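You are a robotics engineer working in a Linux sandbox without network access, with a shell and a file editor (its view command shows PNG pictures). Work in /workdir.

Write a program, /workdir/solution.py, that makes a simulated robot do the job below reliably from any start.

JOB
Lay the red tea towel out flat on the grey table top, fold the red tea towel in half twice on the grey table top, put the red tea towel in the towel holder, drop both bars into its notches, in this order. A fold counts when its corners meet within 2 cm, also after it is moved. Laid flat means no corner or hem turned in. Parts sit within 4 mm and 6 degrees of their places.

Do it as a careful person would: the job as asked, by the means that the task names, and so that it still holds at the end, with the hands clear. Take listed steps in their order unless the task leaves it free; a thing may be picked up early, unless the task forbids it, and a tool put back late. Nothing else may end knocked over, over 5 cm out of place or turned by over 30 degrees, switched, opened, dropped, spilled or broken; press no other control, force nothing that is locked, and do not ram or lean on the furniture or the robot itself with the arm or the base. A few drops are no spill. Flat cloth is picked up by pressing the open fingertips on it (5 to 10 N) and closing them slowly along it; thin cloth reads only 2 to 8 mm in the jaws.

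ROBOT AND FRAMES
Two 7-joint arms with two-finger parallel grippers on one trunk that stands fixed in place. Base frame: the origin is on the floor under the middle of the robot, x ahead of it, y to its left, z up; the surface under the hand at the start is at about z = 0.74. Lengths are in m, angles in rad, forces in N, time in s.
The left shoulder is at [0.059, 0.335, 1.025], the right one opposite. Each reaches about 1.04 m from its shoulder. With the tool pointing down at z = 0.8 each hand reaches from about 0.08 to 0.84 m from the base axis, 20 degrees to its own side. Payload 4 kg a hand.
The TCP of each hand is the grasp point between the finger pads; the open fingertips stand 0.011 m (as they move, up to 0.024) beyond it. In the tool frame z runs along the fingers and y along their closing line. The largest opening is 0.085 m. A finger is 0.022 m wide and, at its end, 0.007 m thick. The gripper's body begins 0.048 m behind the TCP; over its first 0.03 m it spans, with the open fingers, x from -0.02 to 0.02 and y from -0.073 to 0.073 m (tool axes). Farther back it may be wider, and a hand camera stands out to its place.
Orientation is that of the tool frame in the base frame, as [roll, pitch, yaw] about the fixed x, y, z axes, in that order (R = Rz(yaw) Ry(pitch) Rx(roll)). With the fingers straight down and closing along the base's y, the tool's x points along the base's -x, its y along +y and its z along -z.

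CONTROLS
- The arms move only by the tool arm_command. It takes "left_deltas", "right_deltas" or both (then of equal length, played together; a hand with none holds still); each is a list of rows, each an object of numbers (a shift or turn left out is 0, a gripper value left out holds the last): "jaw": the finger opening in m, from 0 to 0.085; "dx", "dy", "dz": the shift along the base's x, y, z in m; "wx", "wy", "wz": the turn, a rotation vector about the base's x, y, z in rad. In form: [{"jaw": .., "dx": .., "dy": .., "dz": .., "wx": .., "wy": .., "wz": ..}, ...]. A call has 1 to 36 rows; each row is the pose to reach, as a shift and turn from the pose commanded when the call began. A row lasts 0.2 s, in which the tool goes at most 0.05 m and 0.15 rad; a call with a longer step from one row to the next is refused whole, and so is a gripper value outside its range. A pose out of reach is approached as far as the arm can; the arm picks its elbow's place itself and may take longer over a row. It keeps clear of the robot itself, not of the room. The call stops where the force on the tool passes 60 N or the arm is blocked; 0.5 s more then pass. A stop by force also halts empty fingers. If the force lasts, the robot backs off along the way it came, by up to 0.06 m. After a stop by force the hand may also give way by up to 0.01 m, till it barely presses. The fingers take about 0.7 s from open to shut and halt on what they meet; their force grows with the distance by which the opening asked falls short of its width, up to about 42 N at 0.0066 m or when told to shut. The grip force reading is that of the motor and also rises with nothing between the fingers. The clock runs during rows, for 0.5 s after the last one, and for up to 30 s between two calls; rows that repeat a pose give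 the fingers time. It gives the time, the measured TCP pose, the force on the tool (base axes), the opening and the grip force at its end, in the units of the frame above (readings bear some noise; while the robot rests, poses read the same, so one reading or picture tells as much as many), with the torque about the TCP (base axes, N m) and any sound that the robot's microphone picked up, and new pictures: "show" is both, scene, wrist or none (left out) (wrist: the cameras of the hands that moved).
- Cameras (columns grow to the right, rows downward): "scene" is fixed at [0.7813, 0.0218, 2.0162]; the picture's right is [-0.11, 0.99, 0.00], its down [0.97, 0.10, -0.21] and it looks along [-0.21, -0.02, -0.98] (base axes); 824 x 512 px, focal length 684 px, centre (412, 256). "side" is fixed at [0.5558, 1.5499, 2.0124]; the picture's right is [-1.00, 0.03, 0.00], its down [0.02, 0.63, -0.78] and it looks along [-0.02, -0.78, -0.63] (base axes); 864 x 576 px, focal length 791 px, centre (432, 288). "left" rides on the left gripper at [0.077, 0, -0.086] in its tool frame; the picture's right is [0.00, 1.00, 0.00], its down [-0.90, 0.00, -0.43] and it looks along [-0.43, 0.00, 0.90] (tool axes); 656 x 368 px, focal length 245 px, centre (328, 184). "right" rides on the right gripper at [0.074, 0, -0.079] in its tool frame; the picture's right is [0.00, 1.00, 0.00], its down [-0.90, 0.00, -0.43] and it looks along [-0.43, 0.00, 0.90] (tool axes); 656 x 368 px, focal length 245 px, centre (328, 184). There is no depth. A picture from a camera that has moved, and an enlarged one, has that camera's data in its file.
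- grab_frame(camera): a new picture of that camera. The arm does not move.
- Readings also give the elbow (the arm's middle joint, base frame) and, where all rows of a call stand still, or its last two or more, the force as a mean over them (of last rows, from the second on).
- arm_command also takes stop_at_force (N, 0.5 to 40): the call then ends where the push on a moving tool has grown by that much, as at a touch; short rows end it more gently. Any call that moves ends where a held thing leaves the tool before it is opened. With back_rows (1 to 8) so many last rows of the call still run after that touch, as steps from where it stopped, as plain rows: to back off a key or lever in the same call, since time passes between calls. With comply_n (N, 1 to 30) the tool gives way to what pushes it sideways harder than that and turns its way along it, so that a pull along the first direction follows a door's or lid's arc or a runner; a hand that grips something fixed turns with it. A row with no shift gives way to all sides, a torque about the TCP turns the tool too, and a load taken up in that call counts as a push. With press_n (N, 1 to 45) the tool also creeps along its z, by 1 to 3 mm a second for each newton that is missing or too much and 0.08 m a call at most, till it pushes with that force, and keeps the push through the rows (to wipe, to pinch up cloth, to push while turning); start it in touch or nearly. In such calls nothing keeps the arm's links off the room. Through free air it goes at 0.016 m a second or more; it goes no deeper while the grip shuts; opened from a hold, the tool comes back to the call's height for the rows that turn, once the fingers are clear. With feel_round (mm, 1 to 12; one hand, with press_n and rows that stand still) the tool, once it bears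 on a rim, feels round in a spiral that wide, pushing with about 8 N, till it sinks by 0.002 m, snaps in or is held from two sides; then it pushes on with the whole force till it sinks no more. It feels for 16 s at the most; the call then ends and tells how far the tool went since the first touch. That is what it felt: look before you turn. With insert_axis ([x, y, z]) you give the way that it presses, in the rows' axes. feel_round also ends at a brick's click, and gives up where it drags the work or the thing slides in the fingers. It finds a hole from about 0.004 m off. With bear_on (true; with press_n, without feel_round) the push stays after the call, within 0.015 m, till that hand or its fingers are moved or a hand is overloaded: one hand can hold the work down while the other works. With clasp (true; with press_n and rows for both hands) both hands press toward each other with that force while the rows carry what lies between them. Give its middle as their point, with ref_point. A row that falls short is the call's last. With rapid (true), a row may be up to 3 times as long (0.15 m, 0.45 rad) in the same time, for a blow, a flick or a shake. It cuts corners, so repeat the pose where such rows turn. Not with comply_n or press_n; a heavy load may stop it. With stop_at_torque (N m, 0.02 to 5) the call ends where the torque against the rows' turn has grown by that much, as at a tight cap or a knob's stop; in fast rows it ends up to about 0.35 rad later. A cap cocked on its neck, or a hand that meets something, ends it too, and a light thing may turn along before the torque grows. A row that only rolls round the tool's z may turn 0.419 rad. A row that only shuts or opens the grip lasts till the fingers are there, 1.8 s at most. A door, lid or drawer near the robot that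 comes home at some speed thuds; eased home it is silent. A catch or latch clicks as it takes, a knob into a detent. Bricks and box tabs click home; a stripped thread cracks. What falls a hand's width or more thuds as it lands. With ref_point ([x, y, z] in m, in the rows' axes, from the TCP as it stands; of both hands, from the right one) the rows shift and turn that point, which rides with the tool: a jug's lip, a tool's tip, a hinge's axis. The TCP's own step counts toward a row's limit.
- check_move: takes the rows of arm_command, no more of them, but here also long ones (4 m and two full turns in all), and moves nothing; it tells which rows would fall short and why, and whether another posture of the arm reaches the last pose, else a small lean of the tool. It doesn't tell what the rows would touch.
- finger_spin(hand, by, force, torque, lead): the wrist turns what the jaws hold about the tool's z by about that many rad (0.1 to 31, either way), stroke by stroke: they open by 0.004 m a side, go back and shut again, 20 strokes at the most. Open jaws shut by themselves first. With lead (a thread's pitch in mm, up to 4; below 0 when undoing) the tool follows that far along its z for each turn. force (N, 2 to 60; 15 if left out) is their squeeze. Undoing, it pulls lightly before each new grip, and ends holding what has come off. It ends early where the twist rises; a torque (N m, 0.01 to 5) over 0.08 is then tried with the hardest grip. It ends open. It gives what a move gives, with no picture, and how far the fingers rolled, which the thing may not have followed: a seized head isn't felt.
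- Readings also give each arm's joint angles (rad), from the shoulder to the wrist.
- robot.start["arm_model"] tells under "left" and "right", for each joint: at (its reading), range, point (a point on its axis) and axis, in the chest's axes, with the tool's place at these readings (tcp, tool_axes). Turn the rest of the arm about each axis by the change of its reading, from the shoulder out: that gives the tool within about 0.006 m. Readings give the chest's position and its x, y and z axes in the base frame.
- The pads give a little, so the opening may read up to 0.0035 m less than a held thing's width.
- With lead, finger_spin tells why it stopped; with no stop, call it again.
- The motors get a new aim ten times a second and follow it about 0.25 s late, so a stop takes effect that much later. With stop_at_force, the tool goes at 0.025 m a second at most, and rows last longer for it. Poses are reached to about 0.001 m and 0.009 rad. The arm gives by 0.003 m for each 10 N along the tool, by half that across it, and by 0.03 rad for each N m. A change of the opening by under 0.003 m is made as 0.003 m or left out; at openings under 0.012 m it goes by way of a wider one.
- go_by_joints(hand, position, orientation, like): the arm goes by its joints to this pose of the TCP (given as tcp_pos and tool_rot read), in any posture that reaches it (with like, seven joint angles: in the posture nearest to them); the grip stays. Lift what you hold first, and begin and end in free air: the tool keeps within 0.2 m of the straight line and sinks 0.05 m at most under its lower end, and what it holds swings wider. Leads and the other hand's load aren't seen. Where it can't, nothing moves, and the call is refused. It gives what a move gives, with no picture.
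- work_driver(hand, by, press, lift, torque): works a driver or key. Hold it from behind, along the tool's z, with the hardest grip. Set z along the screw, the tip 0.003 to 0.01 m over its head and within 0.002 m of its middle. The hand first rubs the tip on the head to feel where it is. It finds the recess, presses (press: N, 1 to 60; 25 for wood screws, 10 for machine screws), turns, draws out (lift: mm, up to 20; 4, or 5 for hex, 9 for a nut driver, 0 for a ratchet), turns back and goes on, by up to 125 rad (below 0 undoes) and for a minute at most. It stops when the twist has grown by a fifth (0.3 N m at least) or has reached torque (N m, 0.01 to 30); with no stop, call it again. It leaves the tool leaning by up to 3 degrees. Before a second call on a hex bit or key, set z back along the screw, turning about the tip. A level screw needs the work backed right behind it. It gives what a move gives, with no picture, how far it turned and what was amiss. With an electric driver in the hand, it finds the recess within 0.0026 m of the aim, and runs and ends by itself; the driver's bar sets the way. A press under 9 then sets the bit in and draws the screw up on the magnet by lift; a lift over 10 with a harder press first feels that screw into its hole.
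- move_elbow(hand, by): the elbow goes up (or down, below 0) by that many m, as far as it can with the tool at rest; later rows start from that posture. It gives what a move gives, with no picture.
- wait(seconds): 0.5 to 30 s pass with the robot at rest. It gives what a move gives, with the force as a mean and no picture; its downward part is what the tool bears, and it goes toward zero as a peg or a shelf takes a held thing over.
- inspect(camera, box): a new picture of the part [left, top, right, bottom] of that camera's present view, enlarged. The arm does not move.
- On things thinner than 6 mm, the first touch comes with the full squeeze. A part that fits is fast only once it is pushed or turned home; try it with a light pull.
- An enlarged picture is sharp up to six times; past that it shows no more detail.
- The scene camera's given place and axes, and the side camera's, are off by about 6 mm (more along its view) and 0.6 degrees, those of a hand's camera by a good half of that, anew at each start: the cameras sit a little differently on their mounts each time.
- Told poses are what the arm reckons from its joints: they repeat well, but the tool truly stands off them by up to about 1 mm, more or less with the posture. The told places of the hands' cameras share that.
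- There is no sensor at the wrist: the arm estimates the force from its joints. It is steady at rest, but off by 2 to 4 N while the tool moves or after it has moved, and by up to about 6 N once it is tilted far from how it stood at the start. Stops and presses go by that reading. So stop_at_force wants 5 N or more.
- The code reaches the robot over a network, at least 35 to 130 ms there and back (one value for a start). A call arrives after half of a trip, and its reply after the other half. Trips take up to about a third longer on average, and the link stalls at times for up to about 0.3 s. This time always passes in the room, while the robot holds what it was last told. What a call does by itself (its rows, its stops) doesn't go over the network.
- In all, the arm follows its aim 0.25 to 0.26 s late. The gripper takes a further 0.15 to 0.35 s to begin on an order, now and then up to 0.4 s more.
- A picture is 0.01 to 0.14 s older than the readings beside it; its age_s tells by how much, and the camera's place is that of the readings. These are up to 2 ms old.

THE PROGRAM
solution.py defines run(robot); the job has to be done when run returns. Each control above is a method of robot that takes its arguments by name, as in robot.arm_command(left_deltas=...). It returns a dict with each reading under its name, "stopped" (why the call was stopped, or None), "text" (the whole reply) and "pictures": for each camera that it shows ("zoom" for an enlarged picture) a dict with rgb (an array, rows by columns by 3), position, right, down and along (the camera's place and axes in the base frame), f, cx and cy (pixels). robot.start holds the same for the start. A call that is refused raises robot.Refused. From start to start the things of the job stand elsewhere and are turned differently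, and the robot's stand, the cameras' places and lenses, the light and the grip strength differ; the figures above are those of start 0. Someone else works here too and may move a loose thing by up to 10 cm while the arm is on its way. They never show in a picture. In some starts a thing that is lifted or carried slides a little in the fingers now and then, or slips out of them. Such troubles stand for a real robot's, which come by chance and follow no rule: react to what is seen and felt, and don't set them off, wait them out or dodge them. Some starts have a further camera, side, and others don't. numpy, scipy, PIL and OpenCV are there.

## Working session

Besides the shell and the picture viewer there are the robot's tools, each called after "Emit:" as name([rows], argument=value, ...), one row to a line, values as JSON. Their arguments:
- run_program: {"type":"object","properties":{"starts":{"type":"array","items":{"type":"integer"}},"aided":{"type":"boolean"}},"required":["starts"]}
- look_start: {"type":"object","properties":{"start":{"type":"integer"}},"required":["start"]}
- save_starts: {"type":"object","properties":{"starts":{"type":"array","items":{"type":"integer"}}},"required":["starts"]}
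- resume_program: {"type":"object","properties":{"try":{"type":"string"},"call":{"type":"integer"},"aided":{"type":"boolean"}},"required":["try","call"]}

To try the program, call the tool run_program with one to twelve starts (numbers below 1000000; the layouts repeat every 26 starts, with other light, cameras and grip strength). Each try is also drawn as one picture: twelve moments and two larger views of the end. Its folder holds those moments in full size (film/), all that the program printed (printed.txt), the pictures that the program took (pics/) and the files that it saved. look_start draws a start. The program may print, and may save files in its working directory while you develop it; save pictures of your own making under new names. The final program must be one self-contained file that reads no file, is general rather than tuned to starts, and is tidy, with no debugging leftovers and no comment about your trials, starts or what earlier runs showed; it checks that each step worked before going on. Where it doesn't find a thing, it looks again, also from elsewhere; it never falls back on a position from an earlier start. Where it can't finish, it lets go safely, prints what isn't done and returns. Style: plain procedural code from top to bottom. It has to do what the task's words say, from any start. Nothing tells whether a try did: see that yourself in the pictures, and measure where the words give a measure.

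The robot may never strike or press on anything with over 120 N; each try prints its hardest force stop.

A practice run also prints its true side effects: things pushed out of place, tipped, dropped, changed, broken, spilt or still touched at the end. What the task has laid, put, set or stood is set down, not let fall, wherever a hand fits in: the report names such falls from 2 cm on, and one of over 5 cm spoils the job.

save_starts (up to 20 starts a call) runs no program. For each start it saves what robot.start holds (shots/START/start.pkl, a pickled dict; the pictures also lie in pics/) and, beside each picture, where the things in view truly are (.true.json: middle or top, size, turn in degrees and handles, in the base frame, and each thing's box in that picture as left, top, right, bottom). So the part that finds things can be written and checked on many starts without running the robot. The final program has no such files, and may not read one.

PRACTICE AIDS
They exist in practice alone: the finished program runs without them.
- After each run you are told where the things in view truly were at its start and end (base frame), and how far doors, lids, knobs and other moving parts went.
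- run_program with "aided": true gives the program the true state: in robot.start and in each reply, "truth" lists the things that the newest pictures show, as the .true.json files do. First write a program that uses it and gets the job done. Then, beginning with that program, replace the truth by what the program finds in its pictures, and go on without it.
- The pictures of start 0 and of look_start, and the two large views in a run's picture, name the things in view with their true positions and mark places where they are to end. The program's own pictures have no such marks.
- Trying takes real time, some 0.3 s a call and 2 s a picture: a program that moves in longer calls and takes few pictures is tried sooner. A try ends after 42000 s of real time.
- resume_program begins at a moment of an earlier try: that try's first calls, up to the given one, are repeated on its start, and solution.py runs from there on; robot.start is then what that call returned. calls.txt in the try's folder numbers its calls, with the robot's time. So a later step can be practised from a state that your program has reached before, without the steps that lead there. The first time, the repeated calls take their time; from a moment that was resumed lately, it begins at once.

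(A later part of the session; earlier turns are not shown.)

```bash
cd /workdir; cat core.py
```

```text
import math

import cv2
import numpy as np
from scipy import ndimage, optimize
from scipy.spatial.transform import Rotation

HANDS = ("left", "right")
OTHER = {"left": "right", "right": "left"}
SIDE = {"left": 1.0, "right": -1.0}
SHOULDER = {"left": np.array([0.06, 0.333, 1.025]), "right": np.array([0.06, -0.333, 1.025])}
UPPER_ARM, FOREARM, ARM_RADIUS, WRIST_TO_TIP, TCP_TO_TIP = 0.4208, 0.3143, 0.048, 0.3335, 0.024
HAND_BALLS = np.array([[0, -0.02, -0.02, 0.02], [0, 0.02, -0.02, 0.02], [0, -0.045, -0.075, 0.027], [0, 0.045, -0.075, 0.027],
                       [0, 0, -0.12, 0.04], [0, 0, -0.17, 0.042], [0, 0, -0.22, 0.045], [0, 0, -0.275, 0.046], [0.076, 0, -0.12, 0.023],
                       [0.047, -0.025, -0.18, 0.026], [0.047, 0.025, -0.18, 0.026], [-0.046, 0, -0.128, 0.027]])
CAMERA = np.array([0.076, 0.0, -0.107])
DOWN = np.diag([-1.0, 1.0, -1.0])
UP = np.array([0.0, 0.0, 1.0])
TOP, TABLE = 0.74, (0.69, 0.998)
LONG, SHORT, FIRM = 0.50, 0.345, 0.0016
HOLDER, RIM, NOTCH_AT, NOTCH_FLOOR = np.array([0.252, 0.332]), 0.029, 0.07, 0.046
BAR, SHAFT, CAP, CARRY = 0.28, 0.014, 0.022, 0.09
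EVERYWHERE = (np.array([0.15, -1.1]), np.array([1.15, 0.7]))
S = {"mount": {hand: np.zeros(6) for hand in HANDS}, "calibrated": False, "wall": -2.0, "swing": dict.fromkeys(HANDS, 0.0)}


class Trouble(Exception):
    """The job cannot go on."""


class Retry(Exception):
    """A step went wrong and has to begin again with a new look."""


# ---------------------------------------------------------------- geometry

def norm(v):
    return float(np.linalg.norm(v))


def unit(v):
    v = np.asarray(v, float)
    return v / (norm(v) + 1e-12)


def along(angle):
    return np.array([np.cos(angle), np.sin(angle)])


def heading(v):
    return math.atan2(v[1], v[0])


def across(v):
    return np.array([-v[1], v[0]])


def wrap(angle, period=2 * math.pi):
    return (angle + period / 2) % period - period / 2


def at(xy, height):
    """The point that lies so high over the table top."""
    return np.array([xy[0], xy[1], TOP + height])


def turn(vector):
    return cv2.Rodrigues(np.asarray(vector, float))[0]


def turn_vector(matrix):
    return Rotation.from_matrix(matrix).as_rotvec()


def tool_axes(yaw, lean):
    """Fingers down, turned by yaw (0: camera toward the robot), then leant so that they point along lean."""
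    return turn([lean[1], -lean[0], 0.0]) @ turn([0.0, 0.0, yaw]) @ DOWN


# ---------------------------------------------------------------- reach

def posture(hand, tip, axes):
    """Shoulder-to-wrist distance and wrist bend, with the elbow up."""
    z = axes[:, 2]
    wrist = tip - WRIST_TO_TIP * z - SHOULDER[hand]
    span = norm(wrist)
    rise = math.acos(np.clip((UPPER_ARM ** 2 + span ** 2 - FOREARM ** 2) / (2 * UPPER_ARM * span), -1, 1))
    out = wrist / span
    elbow = UPPER_ARM * (math.cos(rise) * out + math.sin(rise) * unit(UP - out[2] * out))
    return span, math.acos(np.clip(unit(wrist - elbow) @ z, -1, 1))


def reach_lean(hand, tip, lean=(0.0, 0.0), way=None, most=1.6):
    """The lean nearest to the wished one, changed along way, with which the arm reaches tip; None if none does."""
    outward = unit((tip - SHOULDER[hand])[:2])
    way = outward if way is None else way * np.sign(way @ outward + 1e-9)
    lean = np.asarray(lean, float)
    sign = -1.0 if posture(hand, tip, tool_axes(0.0, lean))[0] < 0.275 else 1.0
    for extra in np.arange(0.0, most, 0.02):
        span, bend = posture(hand, tip, tool_axes(0.0, lean + sign * extra * way))
        if 0.275 <= span <= 0.712 and bend <= 1.9:
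            return lean + sign * extra * way
    return None


def yaw_room(hand, tip, yaw):
    """How far the last joint stays from its ends."""
    return math.pi - abs(yaw - heading(tip - SHOULDER[hand]) - math.pi)


def pick_yaw(hand, tip, closing, near=None, then=()):
    """A yaw that shuts the fingers along closing and leaves room for the later (tip, turn) pairs."""
    near = S[hand]["yaw"] if near is None else near
    first = wrap(heading(closing) - math.pi / 2, math.pi)

    def cost(yaw):
        room = min([yaw_room(hand, tip, yaw)] + [yaw_room(hand, p, yaw + by) for p, by in then])
        return abs(yaw - near) + 40 * max(0.0, 0.3 - room)

    return min((first + k * math.pi for k in range(-1, 4)), key=cost)


# ---------------------------------------------------------------- the arms' postures

def joints_of(hand):
    return np.array(S["now"][hand + "_joint angles"], float)


def arm_at(hand, joints):
    """The places of the arm's joints and of its TCP, the tool's axes, and how the tool follows each joint."""
    model, rotation, shift = S["arms"][hand], np.eye(3), np.array(S["now"]["chest position"], float)
    points, axes = [], []
    for point, axis, angle in zip(model["point"], model["axis"], joints - model["at"]):
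        points.append(rotation @ point + shift)
        axes.append(rotation @ axis)
        rotation = turn(axes[-1] * angle) @ rotation
        shift = points[-1] - rotation @ point
    points, axes = np.array(points + [rotation @ model["tcp"] + shift]), np.array(axes)
    return points, rotation @ np.transpose(model["tool_axes"]), np.hstack([np.cross(axes, points[-1] - points[:-1]), axes]).T


def follow(hand, joints, state):
    """The joint angles that the arm takes for a hand state: it turns its joints as little as it can."""
    aim = tool_axes(state["yaw"], state["lean"])
    for _ in range(2):
        points, axes, slopes = arm_at(hand, joints)
        error = np.r_[state["tip"] - TCP_TO_TIP * aim[:, 2] - points[-1], turn_vector(aim @ axes.T)]
        joints = joints + slopes.T @ np.linalg.solve(slopes @ slopes.T + 1e-4 * np.eye(6), error)
    return joints


def forecast(hand, joints, path):
    return np.array([joints := follow(hand, joints, state) for state in path])


def wall_gap(hand, course):
    """How near the elbow comes to the wall along the table's right edge."""
    return min(arm_at(hand, joints)[0][3, 1] for joints in course) - ARM_RADIUS - S["wall"]


def strain(hand, course):
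    """How far the arm comes too near the wall or its joints' ends, or is left with its elbow aside; 0 if all is easy."""
    low, high = np.transpose(S["arms"][hand]["range"])
    ends = max(0.0, 0.07 - np.min([course - low, high - course]))
    return 40 * max(0.0, 0.045 - wall_gap(hand, course)) + 10 * ends + max(0.0, abs(course[-1, 2] - S["swing"][hand]) - 0.6)


def set_elbow(hand, path):
    """Swings the elbow, with the hand where it is, to the place from which the path is easiest; in small steps if it holds something."""
    choices = {0: joints_of(hand)}
    for sense in (1, -1):
        joints, swing = choices[0], sense * np.eye(7)[2]
        for step in range(1, 22):
            idle = np.linalg.svd(arm_at(hand, joints)[2])[2][-1]
            swing = idle * np.sign(idle @ swing)
            choices[sense * step] = joints = follow(hand, joints + 0.1 * swing, S[hand])

    def cost(step):
        course = forecast(hand, choices[step], [S[hand]] + path[::-2][::-1])
        aside = np.abs(course[:, 2] - S["swing"][hand])
        return strain(hand, course) + 0.2 * (aside.mean() + aside[-1]) + 0.005 * abs(step)

    best, now = min(range(-21, 22, 3), key=cost), S["now"]
    for step in range(best, 0, -np.sign(best) * (3 if holds(hand) else 12) or 1)[::-1]:
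        try:
            note(S["robot"].go_by_joints(hand=hand, position=now[hand + "_tcp_pos"], orientation=now[hand + "_tool_rot"], like=choices[step].tolist()))
        except S["robot"].Refused as why:
            log("   elbow refused", str(why)[:150])
            return
        log("   elbow", hand, choices[0][2], choices[step][2], joints_of(hand)[2], round(S["now"]["time_s"] - now["time_s"], 1), S["now"]["stopped"])


def clearance(joints):
    """The least gap between the two hands and arms."""
    balls = []
    for hand in HANDS:
        points, axes, _ = arm_at(hand, joints[hand])
        arm = np.vstack([np.linspace(points[5], points[3], 7), np.linspace(points[3], points[1], 8)])
        balls.append((np.vstack([points[-1] + (HAND_BALLS[:, :3] + TCP_TO_TIP * UP) @ axes.T, arm]), np.r_[HAND_BALLS[:, 3], [ARM_RADIUS] * len(arm)]))
    (p, r), (q, s) = balls
    return float(np.min(np.linalg.norm(p[:, None] - q, axis=2) - r[:, None] - s))


def prepare(paths):
    """Sets the elbows of hands in free air for their paths, and makes sure that the arms meet neither the wall nor each other."""
    count = len(next(iter(paths.values())))
    courses = {hand: np.tile(joints_of(hand), (count + 1, 1)) for hand in HANDS}
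    for hand, path in paths.items():
        courses[hand] = forecast(hand, joints_of(hand), [S[hand]] + path)
        if S[hand]["tip"][2] > TOP + 0.075 and strain(hand, courses[hand][1:]) > (0.4 if holds(hand) else 0.0):
            set_elbow(hand, path)
            courses[hand] = forecast(hand, joints_of(hand), [S[hand]] + path)
        watch(hand, courses[hand])
        if wall_gap(hand, courses[hand]) < min(0.008, wall_gap(hand, courses[hand][:1]) - 0.003):
            raise Retry("an elbow would meet the wall")
    gaps = [clearance({hand: courses[hand][i] for hand in HANDS}) for i in range(count + 1)]
    if min(gaps) < 0.03: log("   tight", min(gaps), int(np.argmin(gaps)), count)
    if min(gaps) < min(0.005, gaps[0] - 0.003):
        raise Retry("the arms would meet")


# ---------------------------------------------------------------- moving

def note(reply, zoomed=None):
    """Keeps the newest readings, and corrects the hand cameras' pictures by what is known of their mounts."""
    if "left_tcp_pos" in reply:
        S["now"] = reply
    pics = reply.get("pictures") or {}
    for name, hand in (("left", "left"), ("right", "right"), ("zoom", zoomed)):
        if name in pics and hand in HANDS:
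            pics[name] = {**remounted(pics[name], S["mount"][hand]), "jaw": width(hand)}
    if "truth" in reply:
        S["truth"] = reply["truth"]
    return reply


def tool_pose(hand):
    now = S["now"]
    return np.array(now[hand + "_tcp_pos"], float), Rotation.from_euler("xyz", now[hand + "_tool_rot"]).as_matrix()


def tip_of(hand):
    tcp, axes = tool_pose(hand)
    return tcp + TCP_TO_TIP * axes[:, 2]


def width(hand):
    return S["now"][hand + "_width"]


def holds(hand):
    return S[hand]["jaw"] == 0.0 and width(hand) > 0.0007


def read_hand(hand):
    """Takes the hand's place, yaw and lean from the readings; the yaw's winding comes from the last joint."""
    axes = tool_pose(hand)[1]
    lean = unit(axes[:2, 2]) * math.acos(np.clip(-axes[2, 2], -1, 1))
    yaw = heading(tool_axes(0.0, lean).T @ axes[:, 1] * [-1, 1, 1]) - math.pi / 2
    about = heading(tip_of(hand) - SHOULDER[hand]) + math.pi - SIDE[hand] * joints_of(hand)[6]
    about = S[hand]["yaw"] if hand in S else about
    S[hand] = {"tip": tip_of(hand), "yaw": about + wrap(yaw - about), "lean": lean, "jaw": S.get(hand, {}).get("jaw")}


def play(paths, **options):
    """Plays lists of hand states, one for each row, in as many calls as it takes."""
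    count = len(next(iter(paths.values())))
    prepare(paths)
    size = math.ceil(count / math.ceil(count / 36))
    for first in range(0, count, size):
        rows = {}
        for hand, path in paths.items():
            tcp, axes = tool_pose(hand)
            rows[hand + "_deltas"] = []
            for state in path[first:first + size]:
                aim = tool_axes(state["yaw"], state["lean"])
                step = np.r_[state["tip"] - TCP_TO_TIP * aim[:, 2] - tcp, turn_vector(aim @ axes.T)]
                row = dict(zip(("dx", "dy", "dz", "wx", "wy", "wz"), map(float, step)))
                if state["jaw"] is not None:
                    row["jaw"] = float(state["jaw"])
                rows[hand + "_deltas"].append(row)
        last = first + size >= count
        reply = note(S["robot"].arm_command(**rows, **{k: v for k, v in options.items() if last or k != "show"}))
        missed = 0.0
        trace(rows, options)
        for hand, path in paths.items():
            S[hand] = dict(path[min(first + size, count) - 1])
            miss = norm(tip_of(hand) - S[hand]["tip"])
            if miss > 0.008 or reply["stopped"]:
                log("   off", hand, round(miss, 4), (reply["stopped"] or "")[:60], [x[:400] for x in reply["text"].split("\n") if "short" in x])
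            missed = max(missed, miss)
            read_hand(hand)
        if reply["stopped"] and "stop_at_force" in options and "left the tool" not in reply["stopped"]:
            break
        if reply["stopped"] or missed > 0.05:
            raise Retry(reply["stopped"] or "a hand fell short of its goal")
    return reply


def between(hand, a, b, part):
    state = {k: a[k] + (b[k] - a[k]) * part for k in ("tip", "yaw", "lean")}
    lean = reach_lean(hand, state["tip"], state["lean"])
    state["lean"] = state["lean"] if lean is None else lean
    state["jaw"] = b["jaw"]
    return state


def row_load(a, b, speed):
    """The step from one hand state to the next, as a part of what one row may hold."""
    ra, rb = tool_axes(a["yaw"], a["lean"]), tool_axes(b["yaw"], b["lean"])
    shift = norm(b["tip"] - a["tip"] - TCP_TO_TIP * (rb[:, 2] - ra[:, 2]))
    return max(shift / (0.2 * speed), norm(turn_vector(rb @ ra.T)) / 0.14)


def move(goals, speed=0.23, hold=0, **options):
    """Moves the hands together through their lists of goals (tip, yaw, lean, jaw; what is left out stays)."""
    goals = {h: g if isinstance(g, list) else [g] for h, g in goals.items()}
    ends = {h: dict(S[h]) for h in goals}
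    paths = {h: [dict(S[h])] for h in goals}
    for leg in range(max(len(g) for g in goals.values())):
        starts = ends
        ends = {h: {**starts[h], **(g[leg] if leg < len(g) else {})} for h, g in goals.items()}
        for end in ends.values():
            end["tip"], end["lean"] = np.asarray(end["tip"], float), np.asarray(end["lean"], float)
        parts = np.linspace(0.0, 1.0, 13)
        fine = {h: [paths[h][-1]] + [between(h, starts[h], ends[h], p) for p in parts[1:]] for h in goals}
        loads = np.max([[row_load(a, b, speed) for a, b in zip(f, f[1:])] for f in fine.values()], axis=0)
        total = np.r_[0.0, np.cumsum(loads + 1e-6)]
        for place in np.interp(np.linspace(0.0, total[-1], math.ceil(total[-1]) + 1)[1:], total, range(13)):
            i = min(int(place), 11)
            for h, f in fine.items():
                state = {k: f[i][k] + (f[i + 1][k] - f[i][k]) * (place - i) for k in ("tip", "yaw", "lean")}
                paths[h].append({**state, "jaw": ends[h]["jaw"]})
    return play({h: p[1:] + [p[-1]] * hold for h, p in paths.items()}, **options)


# ---------------------------------------------------------------- seeing

def project(pic, points):
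    d = np.asarray(points, float) - pic["position"]
    depth = np.maximum(d @ pic["along"], 1e-6)
    return np.stack([pic["cx"] + pic["f"] * (d @ pic["right"]) / depth, pic["cy"] + pic["f"] * (d @ pic["down"]) / depth], -1)


def on_plane(pic, pixels, z):
    px = np.asarray(pixels, float)
    ray = pic["along"] + ((px[..., :1] - pic["cx"]) * pic["right"] + (px[..., 1:] - pic["cy"]) * pic["down"]) / pic["f"]
    return pic["position"] + ray * (z - pic["position"][2]) / ray[..., 2:]


def remounted(pic, fix):
    """The picture with its camera shifted and turned a little, both in the camera's own axes."""
    axes = np.array([pic["right"], pic["down"], pic["along"]], float)
    return {**pic, "position": pic["position"] + fix[:3] @ axes, **dict(zip(("right", "down", "along"), turn(fix[3:]) @ axes))}


def grab(camera):
    return note(S["robot"].grab_frame(camera=camera))["pictures"][camera]


def enlarged(hand, pic, points):
    """A new, enlarged picture of the part of pic that holds the points."""
    px, size = project(pic, points), pic["rgb"].shape[1::-1]
    box = np.r_[np.clip(px.min(0), 0, np.subtract(size, 60)), np.clip(px.max(0), 60, size)]
    return note(S["robot"].inspect(camera=hand, box=[int(v) for v in box]), hand)["pictures"]["zoom"]


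def over(hand, xy, yaw, height, ahead=0.17):
    """The goal at which the hand's camera is so high over the table and sees xy a little ahead, leaning round it for reach."""
    outward = unit(xy - SHOULDER[hand][:2])
    for angle in sorted(np.arange(-0.5, 0.9, 0.02), key=abs):
        axes = tool_axes(yaw, angle * outward)
        ray = axes @ [-ahead, 0.0, 1.0]
        tip = at(xy, 0.0) + ray * height / ray[2] - axes @ CAMERA
        span, bend = posture(hand, tip, axes)
        if 0.28 <= span <= 0.708 and bend <= 1.88:
            return {"tip": tip, "yaw": yaw, "lean": angle * outward}
    raise Retry("a place to be looked at is out of reach")


def look(goals):
    """Moves the hands to their goals and gives their cameras' pictures."""
    reply = move(goals, hold=1, show="wrist")
    return {h: reply["pictures"][h] if h in reply["pictures"] else grab(h) for h in goals}


def disc(radius):
    return cv2.getStructuringElement(cv2.MORPH_ELLIPSE, (2 * radius + 1, 2 * radius + 1))


def sample(pic, points):
    """The picture's colours at a grid of points, and which of them it shows clear of the hand's own fingers."""
    px = (project(pic, points) - 0.5).astype(np.float32)
    rows, cols = pic["rgb"].shape[:2]
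    shown = (px[..., 0] > 0) & (px[..., 0] < cols - 1) & (px[..., 1] > 0) & (px[..., 1] < rows - 1)
    if "jaw" in pic:
        u, v = np.abs(px[..., 0] - pic["cx"]) / pic["f"], (px[..., 1] - pic["cy"]) / pic["f"]
        gap = 4.0 * pic["jaw"]
        shown &= (v < 0.11) | (u > 0.12 + gap + 1.25 * (v - 0.11)) | ((u < gap - 0.05) & (v < 0.55))
    return cv2.remap(np.asarray(pic["rgb"], np.float32), px[..., 0], px[..., 1], cv2.INTER_LINEAR), shown


def from_above(pic, low, high, height, cell):
    """The picture redrawn on a level plane (rows along x, columns along y), and where it has something to show."""
    x, y = np.meshgrid(np.arange(low[0], high[0], cell), np.arange(low[1], high[1], cell), indexing="ij")
    return sample(pic, np.stack([x, y, np.full_like(x, TOP + height)], -1))


def tints(rgb, shown):
    """Redness, yellowness and brightness as logarithms, each against the grey of the table."""
    r, g, b = np.moveaxis(np.log(rgb + 6.0), -1, 0)
    red, yellow, light = r - g, g - b, g
    grey = shown & (red < 0.24) & (yellow < 0.3) & (light > np.percentile(light[shown], 90) - 0.7)
    if grey.sum() < 50:
        grey = shown
    return [c - np.median(c[grey]) for c in (red, yellow, light)]


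def cloth_view(pics, low, high, height=0.002, cell=0.001):
    """The towel seen from above in one or more pictures: its mask, its outline, and where nothing is known."""
    best = None
    for pic in pics:
        rgb, shown = from_above(pic, low, high, height, cell)
        if shown.sum() < 500:
            continue
        red, yellow, light = tints(cv2.GaussianBlur(rgb, (0, 0), 0.8), shown)
        dark = ((light < -0.8) & (red < 0.25)).astype(np.uint8)
        dark = cv2.dilate(cv2.morphologyEx(dark, cv2.MORPH_OPEN, disc(9)), disc(5))
        x, y = np.ogrid[low[0]:high[0]:cell, low[1]:high[1]:cell]
        range_ = np.sqrt((x - pic["position"][0]) ** 2 + (y - pic["position"][1]) ** 2 + (pic["position"][2] - TOP) ** 2)
        layer = np.dstack([np.where(shown & (dark == 0), 1.0 / range_, 0.0), red, yellow, light, rgb])
        best = layer if best is None else np.where(layer[..., :1] > best[..., :1], layer, best)
    if best is None:
        return None
    known, red, yellow, light = best[..., 0] > 0, best[..., 1], best[..., 2], best[..., 3]
    strong = (known & (red > 0.5) & (yellow < 0.3 * red)).astype(np.uint8)
    strong = cv2.morphologyEx(strong, cv2.MORPH_OPEN, disc(2))
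    pale = known & (red > 0.085) & (yellow < 0.6 * red + 0.06) & (cv2.dilate(strong, disc(13)) > 0)
    mask = cv2.morphologyEx(((strong > 0) | pale).astype(np.uint8), cv2.MORPH_OPEN, disc(1))
    mask = cv2.morphologyEx(np.pad(mask, 14), cv2.MORPH_CLOSE, disc(13))[14:-14, 14:-14].copy()
    contours = cv2.findContours(mask, cv2.RETR_EXTERNAL, cv2.CHAIN_APPROX_NONE)[0]
    contour = max(contours, key=cv2.contourArea, default=None)
    if contour is None or cv2.contourArea(contour) * cell ** 2 < 0.0006:
        return None
    mask = cv2.drawContours(np.zeros_like(mask), [contour], -1, 1, -1)
    cells = contour[:, 0, ::-1]
    edge = cv2.erode(np.pad(known, 1).astype(np.uint8), disc(5))[1:-1, 1:-1][cells[:, 0], cells[:, 1]] > 0
    ring = ndimage.gaussian_filter1d(cells * cell + low, 1.5, axis=0, mode="wrap")
    run = np.r_[0.0, np.cumsum(np.linalg.norm(np.diff(ring, axis=0), axis=1))]
    even = np.arange(0.0, run[-1], 0.001)
    outline = np.stack([np.interp(even, run, ring[:, k]) for k in (0, 1)], -1)
    free = np.interp(even, run, edge.astype(float)) > 0.99
    if np.sum(outline[:, 0] * np.roll(outline[:, 1], -1) - outline[:, 1] * np.roll(outline[:, 0], -1)) < 0:
        outline, free = outline[::-1], free[::-1]
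    return {"mask": mask, "known": known, "outline": outline, "free": free, "low": np.array(low), "cell": cell, "rgb": best[..., 4:],
            "red": red, "area": mask.sum() * cell ** 2, "middle": np.array(ndimage.center_of_mass(mask)) * cell + low}


def fit_line(points):
    """A point, the direction from the first point to the last, and the scatter about the line."""
    middle = points.mean(0)
    way = np.linalg.svd(points - middle, full_matrices=False)[2][0]
    way = way * np.sign(way @ (points[-1] - points[0]) + 1e-12)
    return middle, way, float(np.std((points - middle) @ across(way)))


def crossing(p, u, q, v):
    return p + u * ((q - p) @ across(v)) / (u @ across(v) + 1e-12)


def straight_run(view, index, step):
    """How many outline points on from index, in the sense of step, stay on one straight line."""
    line = view["outline"]
    points = line[(index + step * np.arange(8, min(640, len(line) // 2))) % len(line)]
    run = 0
    for n in range(12, len(points), 4):
        chord = unit(points[n] - points[0])
        if np.abs((points[:n] - points[0]) @ across(chord)).max() > 0.003 + 0.000018 * n:
            break
        run = n
    return run + 8


def weave_match(view, xy, way, radius=0.033):
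    """How the checks round xy run: the size of the number tells how plainly, its real part how well along and across way."""
    i, j = np.round((xy - view["low"]) / view["cell"]).astype(int)
    r = int(radius / view["cell"])
    box = np.s_[max(i - r, 0):max(i + r, 2), max(j - r, 0):max(j + r, 2)]
    inside = cv2.erode(view["mask"] & view["known"], disc(3))[box]
    if inside.sum() < 200:
        return 0j
    dx, dy = np.gradient(cv2.GaussianBlur(view["red"][box], (0, 0), 1.5))
    weight = (dx ** 2 + dy ** 2) * inside
    return np.sum(weight * np.exp(4j * (np.arctan2(dy, dx) - heading(way)))) / (weight.sum() + 1e-9)


def find_tips(view):
    """The pointed places of the outline, each with its two edges and whether it is a flat corner of the towel."""
    line, count = view["outline"], len(view["outline"])
    ahead, behind = np.roll(line, -22, 0) - line, line - np.roll(line, 22, 0)
    bend = np.arctan2(behind[:, 0] * ahead[:, 1] - behind[:, 1] * ahead[:, 0], np.sum(ahead * behind, 1))
    tips = []
    for i in np.flatnonzero((bend > 0.7) & (bend == ndimage.maximum_filter1d(bend, 41, mode="wrap"))):
        if not view["free"][(i + np.arange(-20, 21)) % count].all():
            continue
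        runs = [straight_run(view, i, s) for s in (1, -1)]
        (p, u, su), (q, v, sv) = (fit_line(line[(i + s * np.arange(8, np.clip(n - 10, 50, 80))) % count]) for s, n in zip((1, -1), runs))
        angle = math.acos(np.clip(u @ v, -1, 1))
        point = crossing(p, u, q, v) if 0.9 < angle < 2.3 else line[i]
        blunt = float(np.min(np.linalg.norm(line - point, axis=1)))
        point = point if blunt < 0.012 else line[i]
        inward = unit(unit(p - line[i]) + unit(q - line[i]))
        weave = weave_match(view, point + 0.05 * inward, along(heading(inward) + math.pi / 4))
        around = point + 0.08 * along(np.linspace(0.0, 2 * math.pi, 72, endpoint=False)).T
        bulk = 4 * np.mean(ndimage.map_coordinates(view["mask"], ((around - view["low"]) / view["cell"]).T, order=0))
        tips.append({"point": point, "inward": inward, "edges": (u, v), "angle": angle, "blunt": blunt, "weave": weave.real, "plain": abs(weave), "bulk": bulk,
                     "runs": [n * 0.001 for n in runs], "ends": [line[(i + s * n) % count] for s, n in zip((1, -1), runs)],
                     "clean": abs(angle - math.pi / 2) < 0.27 and blunt < 0.01 and max(su, sv) < 0.0017 and weave.real > 0.42})
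    return tips
```

```bash
cd /workdir; cat cloth.py
```

```text
# ---------------------------------------------------------------- handling cloth

def finger_short(jaw):
    """How far the open fingertips stay behind the place of the shut ones."""
    return 0.013 * (jaw / 0.085) ** 2.3


def level_lean(hand, xy, yaw):
    """A lean about the closing line that reaches xy, so that both fingertips meet the table together."""
    return reach_lean(hand, at(xy, 0.0), way=along(yaw), most=0.5)


def level_yaw(hand, xy, closing, **choice):
    """The yaw for a pinch along closing, turned as little as the reach asks."""
    for by in sorted(np.arange(-1.5, 1.51, 0.1), key=abs):
        yaw = pick_yaw(hand, at(xy, 0.0), along(heading(closing) + by), **choice)
        if level_lean(hand, xy, yaw) is not None:
            return yaw
    return pick_yaw(hand, at(xy, 0.0), across(xy - SHOULDER[hand][:2]), **choice)


def side_yaw(hand):
    """The yaw at which the hand's camera stands toward the other hand."""
    return math.pi - SIDE[hand] * math.pi / 2


def zone_view(pics, height=0.002):
    table = S["table"]
    return cloth_view(pics, np.array([table["near"] - 0.03, table["middle"] - 0.42]), np.array([table["far"], table["left"] + 0.03]), height)


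def survey_pictures(x=None):
    """Looks at the free part of the table with both hands' cameras."""
    table = S["table"]
    x = table["front"] + 0.13 if x is None else x
    return list(look({h: {**over(h, np.array([x, table["middle"] + SIDE[h] * 0.16]), side_yaw(h), 0.47), "jaw": 0.085} for h in HANDS}).values())


def survey():
    pics = survey_pictures()
    view = zone_view(pics)
    show("survey", view, find_tips(view) if view else (), pics=pics); st("survey")
    return view and {**view, "pics": pics}


def close_look(aims):
    """Looks closely at a tip with each hand, (tip, yaw) for each, and gives the tips as seen from there."""
    pics = look({h: {**over(h, t["point"] + 0.02 * t["inward"], yaw, 0.225, 0.24), "jaw": 0.07} for h, (t, yaw) in aims.items()})
    found = {}
    for hand, (tip, _) in aims.items():
        view = cloth_view([pics[hand]], tip["point"] - 0.14, tip["point"] + 0.14)
        tips = find_tips(view) if view else []
        show("close" + hand[0], view, tips, pics=[pics[hand]])
        tips = [t for t in tips if norm(t["point"] - tip["point"]) < 0.035 and t["inward"] @ tip["inward"] > 0.5]
        if tips:
            found[hand] = min(tips, key=lambda t: norm(t["point"] - tip["point"]))
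        elif view is not None and np.min(np.linalg.norm(view["outline"][view["free"]] - tip["point"], axis=1), initial=1.0) < 0.012:
            found[hand] = tip
        else:
            raise Retry("the towel is not where it was")
    return found


def find_mount(pics, xy):
    """The shift and turn of a hand's camera at which its pictures of the spread towel round xy agree best."""
    x, y = np.meshgrid(*(np.arange(c - 0.18, c + 0.18, 0.003) for c in xy), indexing="ij")
    grid = np.stack([x, y, np.full_like(x, TOP + 0.002)], -1)
    doubt, fix = np.array([0.004, 0.004, 0.012, 0.006, 0.006, 0.006]), np.zeros(6)

    def misfit(fix, blur, shown=None):
        rgb, seen = map(np.array, zip(*(sample(remounted(pic, fix * doubt), grid) for pic in pics)))
        shown = ndimage.binary_erosion(seen, np.ones((1, 4 * blur + 1, 4 * blur + 1))) if shown is None else shown
        red = ndimage.gaussian_filter(np.log((rgb[..., 0] + 6) / (rgb[..., 1] + 6)), (0, blur, blur))
        return (red - (red * shown).sum(0) / np.maximum(shown.sum(0), 1))[shown], shown

    for blur in (4, 4, 4, 3, 3, 2, 2, 1, 1, 1, 1):
        error, shown = misfit(fix, blur)
        slopes = np.array([(misfit(fix + 0.1 * step, blur, shown)[0] - error) / 0.1 for step in np.eye(6)])
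        weighted = slopes / (error.var() + error ** 2) / (60 * blur ** 2)
        fix = fix - np.linalg.solve(weighted @ slopes.T + np.eye(6), weighted @ error + fix)
    log("mount", (fix * doubt).round(4).tolist(), float(error.std()))
    return fix * doubt if np.abs(fix).max() < 4 else np.zeros(6)


def calibrate(view):
    """Finds how the hands' cameras sit on their mounts, from pictures of the spread towel at several yaws and heights."""
    spots = {h: view["middle"] + [0.0, SIDE[h] * 0.16] for h in HANDS}
    shots = [look({h: over(h, spots[h], side_yaw(h) + SIDE[h] * by, height, 0.2) for h in HANDS})
             for by, height in ((0.0, 0.26), (math.pi / 2, 0.3), (math.pi, 0.26), (math.pi, 0.44), (math.pi / 2, 0.44))]
    pickle.dump((shots, view["pics"], spots), open("calib.pkl", "wb"))
    S["mount"] = {h: find_mount([shot[h] for shot in shots] + [pic], spots[h]) for h, pic in zip(HANDS, view["pics"])}
    S["calibrated"] = True


def edge_from(view, origin, way, band=0.03):
    """How far the outline lies from origin along way."""
    line = view["outline"] - origin
    far = line @ way
    far = far[(np.abs(line @ across(way)) < band) & (far > 0)]
    return float(np.median(far)) if len(far) else 0.0


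def outline_box(view, way):
    """The rectangle that fits the outline, its length about along way, and how far the outline falls short of it or spills over it."""
    angle = math.radians(cv2.minAreaRect(view["outline"].astype(np.float32))[2])
    way, middle = along(heading(way) + wrap(angle - heading(way), math.pi / 2)), view["middle"]
    for _ in range(3):
        ahead, behind = (edge_from(view, middle, s * way, 0.06) for s in (1, -1))
        length, middle = ahead + behind, middle + way * (ahead - behind) / 2
        cuts = [middle + s * way * 0.33 * length for s in (1, -1)]
        sides = np.array([[edge_from(view, cut, s * across(way), 0.12 * length) for s in (1, -1)] for cut in cuts])
        cuts = [cut + across(way) * (left - right) / 2 for cut, (left, right) in zip(cuts, sides)]
        middle, way, breadth = np.mean(cuts, 0), unit(cuts[0] - cuts[1]), sides.sum() / 2
    own = (view["outline"] - middle) @ np.array([way, across(way)]).T
    out = np.max(np.abs(own) - [length / 2, breadth / 2], axis=1)
    blunt = [np.min(np.linalg.norm(own - [u * length / 2, v * breadth / 2], axis=1)) for u in (-1, 1) for v in (-1, 1)]
    box = {"view": view, "middle": middle, "way": way, "length": length, "breadth": breadth, "short": max(-out.min(), 0.7 * max(blunt)), "spill": out.max()}
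    log("box", middle, round(math.degrees(heading(way)), 1), *(round(float(box[k]), 4) for k in ("length", "breadth", "short", "spill")), np.array(blunt), np.ptp(own, axis=0), "free", float(view["free"].mean()))
    return box


def edge_middle(box, way, reach):
    """The middle of the edge that lies about so far from the rectangle's middle along way."""
    view, point = box["view"], box["middle"] + way * (reach - 0.035)
    left, right = (edge_from(view, point, s * across(way), 0.015) for s in (1, -1))
    point = point + across(way) * (left - right) / 2
    return point + way * edge_from(view, point, way, 0.02)


def measure(view, height):
    """Looks at both ends of the spread towel from close above; gives the rectangle that fits it."""
    box = outline_box(view, [0.0, 1.0])
    by = heading(box["way"]) - math.pi / 2
    pics = look({h: over(h, box["middle"] + SIDE[h] * box["way"] * 0.2, side_yaw(h) + by, 0.27, 0.2) for h in HANDS})
    pics = view["pics"] + list(pics.values())
    view = zone_view(pics, height)
    if view is None:
        raise Retry("the towel is not where it was")
    show("measure", view, pics=pics); log("gaps", gaps())
    return outline_box(view, box["way"])


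def pinch(jobs, push=7, outer=-0.012, leans=None):
    """Presses open fingers down, the outer one so far inside the cloth's edge, and shuts them. A job is (edge, inward, depth, yaw)."""
    goals, paths = {}, {}
    for hand, (edge, inward, depth, yaw) in jobs.items():
        gap = depth - outer
        closing = across(along(yaw)) * np.sign(across(along(yaw)) @ inward)
        xy = edge + inward * depth - closing * gap / 2
        lean = reach_lean(hand, at(xy, 0.0), leans[hand] if leans else (0.0, 0.0), way=along(yaw), most=0.5)
        lean = reach_lean(hand, at(xy, 0.0)) if lean is None else lean
        if lean is None:
            raise Retry("out of reach")
        low = 0.007 - finger_short(gap) + 0.011 * math.sin(norm(lean))
        goals[hand] = [{"tip": at(xy, 0.06), "yaw": yaw, "lean": lean, "jaw": gap}, {"tip": at(xy, 0.018)}, {"tip": at(xy, low)}]
        paths[hand] = [{"jaw": gap * k, "shift": np.r_[closing * gap * (1 - k) / 2, 0.0]} for k in [1.0] * 5 + list(np.linspace(1, 0, 8)[1:]) + [0.0]]
    move(goals, speed=0.18)
    play({h: [{**S[h], "jaw": row["jaw"], "tip": S[h]["tip"] + row["shift"]} for row in path] for h, path in paths.items()}, press_n=push)
    for h in jobs: jaws(h, "shut")
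    st("shut")
    return all(width(hand) > FIRM for hand in jobs)


def check_hold(*hands):
    for hand in hands:
        if not holds(hand):
            raise Retry("the %s hand is empty" % hand)


def let_go(hands=HANDS, jaw=0.04):
    """Opens the hands where they are and lifts them clear."""
    move({h: [{"jaw": jaw}, {}, {}, {}, {"tip": at(S[h]["tip"], max(0.1, S[h]["tip"][2] - TOP))}] for h in hands})


def put_down():
    """Draws whatever cloth still hangs from the hands well onto the table, and lets go."""
    hands = [h for h in HANDS if holds(h) and S[h]["tip"][2] > TOP + 0.05]
    if len(hands) == 1:
        hand, table = hands[0], S["table"]
        move({OTHER[hand]: [{"jaw": 0.04}, {"tip": S[OTHER[hand]]["tip"] + [0.0, -SIDE[hand] * 0.1, 0.08]}, park(OTHER[hand], table["middle"])]})
        move({hand: [{"tip": at([table["front"] + x, table["middle"]], z), "lean": (0.0, 0.0)} for x, z in ((0.1, 0.55), (0.2, 0.2), (0.3, 0.04))]})
    elif hands:
        shift = at([S["table"]["front"] + 0.25, S["table"]["middle"]], 0.04) - (S["left"]["tip"] + S["right"]["tip"]) / 2
        move({h: [{"tip": S[h]["tip"] + shift * [0.5, 1.0, 0.0]}, {"tip": S[h]["tip"] + shift}] for h in HANDS})
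    let_go()


def pull_taut(most, speed=0.025):
    """Draws the hands apart along y until the cloth pulls; gives the span."""
    span = abs(S["left"]["tip"][1] - S["right"]["tip"][1])
    if most > span:
        move({h: {"tip": S[h]["tip"] + [0.0, SIDE[h] * (most - span) / 2, 0.0]} for h in HANDS}, speed=speed, stop_at_force=5)
    check_hold(*HANDS)
    return norm(tip_of("left") - tip_of("right"))


def pair(x, height, span, y=None, **more):
    """Goals for two hands that hold a line along y."""
    y = S["table"]["middle"] if y is None else y
    return {h: {"tip": at([x, y + SIDE[h] * span / 2], height), **more} for h in HANDS}


def together(*pairs):
    return {h: [p[h] for p in pairs] for h in HANDS}


def tip_yaw(hand, tip):
    """The yaw that pinches a tip so that the cloth will face the other hand at yaw pi, and how far reach turns it aside."""
    middle = heading(at(tip["point"], 0.0) - SHOULDER[hand]) + math.pi
    for by in sorted(np.arange(-3.1, 3.11, 0.1), key=abs):
        yaw = middle + wrap(heading(tip["inward"]) - SIDE[hand] * math.pi / 2 + by - middle)
        if abs(yaw - middle) < math.pi - 0.25 and level_lean(hand, tip["point"], yaw) is not None:
            return yaw, abs(by)
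    return middle, math.pi


def take_tip(hand, tip):
    """Pinches a tip of the towel along its middle line."""
    for depth in (0.04, 0.046, 0.052):
        tip = close_look({hand: (tip, tip_yaw(hand, tip)[0])})[hand]
        if pinch({hand: (tip["point"], tip["inward"], depth, tip_yaw(hand, tip)[0])}):
            return
        log("weak tip")
        let_go([hand])
    raise Retry("a tip of the towel cannot be pinched")


def park(hand, y):
    """The goal where a hand waits while the other one works round y."""
    y = SIDE[hand] * max(SIDE[hand] * y + 0.33, 0.1)
    return {"tip": at([S["table"]["front"] + 0.02, y], 0.25), "lean": (0.0, 0.0), "yaw": math.pi}


def draw_in(span, length, end, low=0.01, y=None):
    """Lets the held cloth hang beyond the table's near edge and draws it in over that edge, until the hands are at x = end."""
    near = S["table"]["near"]
    legs = [pair(x, z, span, y) for x, z in ((near - 0.04, length + 0.04), (near - 0.04, max(0.08, length - 0.13)), (near + 0.04, 0.065),
                                               (near + 0.13, max(low, 0.028)), (end - 0.01, max(low, 0.016)), (end, low))]
    for leg in legs:
        for hand in HANDS:
            leg[hand]["lean"] = (0.0, 0.0)
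    move(together(*legs[:2]), speed=0.2); st("over")
    check_hold(*HANDS)
    move(together(*legs[2:]), speed=0.17)
    check_hold(*HANDS); st("laid")


def take_lowest(holder):
    """Hangs the towel from one hand, draws it in over the table's edge and takes its free end with the other hand."""
    near, middle = S["table"]["near"], S["table"]["middle"]
    taker, side = OTHER[holder], SIDE[holder]
    y = np.clip(0.0, middle - 0.15, middle + 0.15)
    move({holder: [{"tip": at(S[holder]["tip"], 0.2), "lean": (0.0, 0.0)}, {"tip": at([near + 0.12, y], 0.6), "yaw": side_yaw(holder)}],
          taker: park(taker, y)})
    check_hold(holder); st("hang")
    move({holder: [{"tip": at([max(near - 0.07, 0.19), y], height)} for height in (0.6, 0.4)]}, speed=0.2); st("over")
    spot = np.array([near + 0.12, y + side * 0.03])
    reply = move({holder: [{"tip": at([near + 0.1, y + side * 0.03], 0.3)}, {"tip": at([near + 0.43, y + side * 0.15], 0.3)}, {}],
                  taker: [{}, {"yaw": side_yaw(holder), "jaw": 0.06}, over(taker, spot, side_yaw(holder), 0.307)]}, speed=0.2, show="wrist")
    check_hold(holder); st("strip")
    view = zone_view([reply["pictures"][taker]])
    tips = find_tips(view) if view else []
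    show("strip", view, tips, pics=[reply["pictures"][taker]])
    if not tips:
        raise Retry("no free end")
    take_tip(taker, max(tips, key=lambda t: norm(t["point"] - S[holder]["tip"][:2]) + 0.04 * t["clean"]))


def stretch(lifter, height, slack, most):
    """Raises both hands with the cloth between them and pulls it taut; gives the span."""
    hang = pair(S["table"]["near"] + 0.08, height, slack, lean=(0.0, 0.0), yaw=math.pi)
    move({lifter: [{"tip": at(S[lifter]["tip"], 0.08)}, hang[lifter]], OTHER[lifter]: [{}, hang[OTHER[lifter]]]})
    return pull_taut(most) - 0.007


def lay_diagonal(lifter):
    """Lays the towel down doubled along the line between the hands. Gives the hand at which the upper layer's long hem ends."""
    table = S["table"]
    span = stretch(lifter, 0.33, 0.4, 0.6)
    log("diagonal span", span); st("taut")
    end = max(table["near"] + 0.33, 0.62)
    draw_in(span, 0.29, end, 0.045, table["middle"] + 0.015)
    if span < 0.5:
        return None
    pics = [grab(hand) for hand in HANDS]
    view = zone_view(pics)
    spots = [np.array([end - x, table["middle"] + 0.015 + y]) for x in (0.06, 0.1) for y in (-0.1, -0.05, 0.0, 0.05, 0.1)]
    twist = sum(weave_match(view, spot, [0.0, 1.0]) for spot in spots) if view else 0j
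    show("twist", view, marks=spots, pics=pics); log("twist", twist)
    return "left" if twist.imag < 0 else "right"


def hand_over(hand):
    """Sets one hand's end of the towel down and lifts that hand."""
    move({hand: {"tip": at(S[hand]["tip"][:2] - [0.0, SIDE[hand] * 0.025], 0.014)}}, speed=0.1)
    let_go([hand])


def take_peak(hand):
    """Takes the corner of the upper layer that lies on this hand's side; False if no flat corner is there."""
    held = S[OTHER[hand]]["tip"][:2]
    spot = held + [-0.26, SIDE[hand] * 0.39]
    yaw = side_yaw(OTHER[hand])
    pic = look({hand: {**over(hand, spot, yaw, 0.357), "jaw": 0.07}})[hand]
    view = zone_view([pic])
    tips = find_tips(view) if view else []
    show("peak", view, tips, pics=[pic])
    tips = [t for t in tips if norm(t["point"] - spot) < 0.1 and t["angle"] < 2.0 and t["weave"] > 0.3]
    if tips:
        take_tip(hand, max(tips, key=lambda t: norm(t["point"] - held)))
    return bool(tips)


def open_out(view, tips):
    """Finds a diagonal by letting the towel hang, goes on from there to a long hem, and lays the towel down from that."""
    def merit(choice):
        hand, tip = choice
        return (0.5 * tip["clean"] + tip["plain"] - tip["bulk"] + 4 * norm(tip["point"] - view["middle"]) + 1.5 * tip["point"][0]
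                - 0.7 * tip_yaw(hand, tip)[1] - norm(tip["point"] - SHOULDER[hand][:2]))

    holder, tip = max(((h, t) for h in HANDS for t in tips), key=merit)
    move({OTHER[holder]: park(OTHER[holder], tip["point"][1])})
    take_tip(holder, tip)
    for _ in range(3):
        take_lowest(holder)
        keeper = lay_diagonal(OTHER[holder])
        holder = keeper or OTHER[holder]
        hand_over(OTHER[holder])
        if keeper and take_peak(OTHER[holder]):
            span = stretch(OTHER[holder], 0.39, 0.38, LONG)
            log("hem span", span); st("taut")
            draw_in(span, SHORT, S["table"]["front"] + SHORT - 0.015, 0.014)
            break
    let_go()


def long_hems(view, tips):
    """The pairs of corners, the left one first, that a straight long hem joins."""
    pairs = []
    for a, b in zip(tips, tips[1:] + tips[:1]):
        a, b = sorted((a, b), key=lambda t: -t["point"][1])
        way = unit(a["point"] - b["point"])
        hem = np.linspace(a["point"], b["point"], 12)
        straight = all(np.min(np.linalg.norm(view["outline"] - p, axis=1)) < 0.045 for p in hem)
        square = all(1.2 < t["angle"] < 2.05 and t["weave"] > 0.3 for t in (a, b))
        if straight and square and way[1] > 0.75 and LONG - 0.06 < norm(a["point"] - b["point"]) < LONG + 0.025:
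            pairs.append((a, b))
    return pairs


def lay_from_hem(ends, deeper):
    """Takes a long hem by its corners, lets the towel hang from it, and draws it in over the table's edge."""
    way = unit(ends[0]["point"] - ends[1]["point"])
    inward = across(way) * np.sign(across(way) @ ends[0]["inward"])
    yaws = {h: side_yaw(h) + heading(way) - math.pi / 2 for h in HANDS}
    tips = close_look({h: (t, yaws[h]) for h, t in zip(HANDS, ends)})
    if not pinch({h: (t["point"] - SIDE[h] * 0.014 * way, inward, 0.033 + deeper, yaws[h]) for h, t in tips.items()}):
        let_go()
        return False
    span = norm(S["left"]["tip"] - S["right"]["tip"])
    hang = pair(S["table"]["near"] + 0.08, SHORT + 0.04, span - 0.004)
    for hand in HANDS:
        hang[hand].update(yaw=side_yaw(hand), lean=(0.0, 0.0))
    move(together({h: {"tip": at(S[h]["tip"], 0.06)} for h in HANDS}, hang))
    check_hold(*HANDS)
    st("slack")
    span = pull_taut(span + 0.02, 0.006); st("taut"); log("span", span)
    draw_in(span - P["ease"], SHORT, S["table"]["front"] + SHORT - 0.02, 0.008)
    if inward[0] > 0:
        move({h: [{"jaw": 0.04, "tip": S[h]["tip"] + [0.018, 0.0, 0.0]}, {}, {}, {}, {"tip": S[h]["tip"] + [0.055, 0.0, 0.0]}] for h in HANDS}, speed=0.08)
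    let_go()
    return True


def is_flat(box):
    return box["length"] > LONG - 0.016 and box["breadth"] > SHORT + 0.003 and box["short"] < 0.012 and box["spill"] < 0.012


def lay_flat():
    """Works on the towel until it lies flat with its long hems along y; gives the rectangle that fits it."""
    lays = misses = 0
    for _ in range(P["tries"]):
        try:
            view = survey()
            if view is None:
                raise Trouble("the towel is not found")
            spread = view["area"] / (LONG * SHORT)
            log("spread", spread)
            if spread > 0.8 and not S["calibrated"]:
                calibrate(view)
                continue
            if spread > 0.92 and lays >= 2 and is_flat(box := measure(view, 0.002)):
                return box
            tips = find_tips(view)
            hems = long_hems(view, tips)
            log("hems", [(a["point"].round(3).tolist(), b["point"].round(3).tolist()) for a, b in hems])
            if hems and misses < 3 and lays < (5 if spread > 0.8 else 1):
                laid = lay_from_hem(min(hems, key=lambda e: e[0]["point"][0] + e[1]["point"][0]), 0.004 * misses)
                lays, misses = (lays + 1, 0) if laid else (lays, misses + 1)
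            else:
                lays = misses = 0
                open_out(view, tips)
        except Retry as why:
            log("again:", why)
            lays = 0
            put_down()
    raise Trouble("the towel does not lie flat")
```

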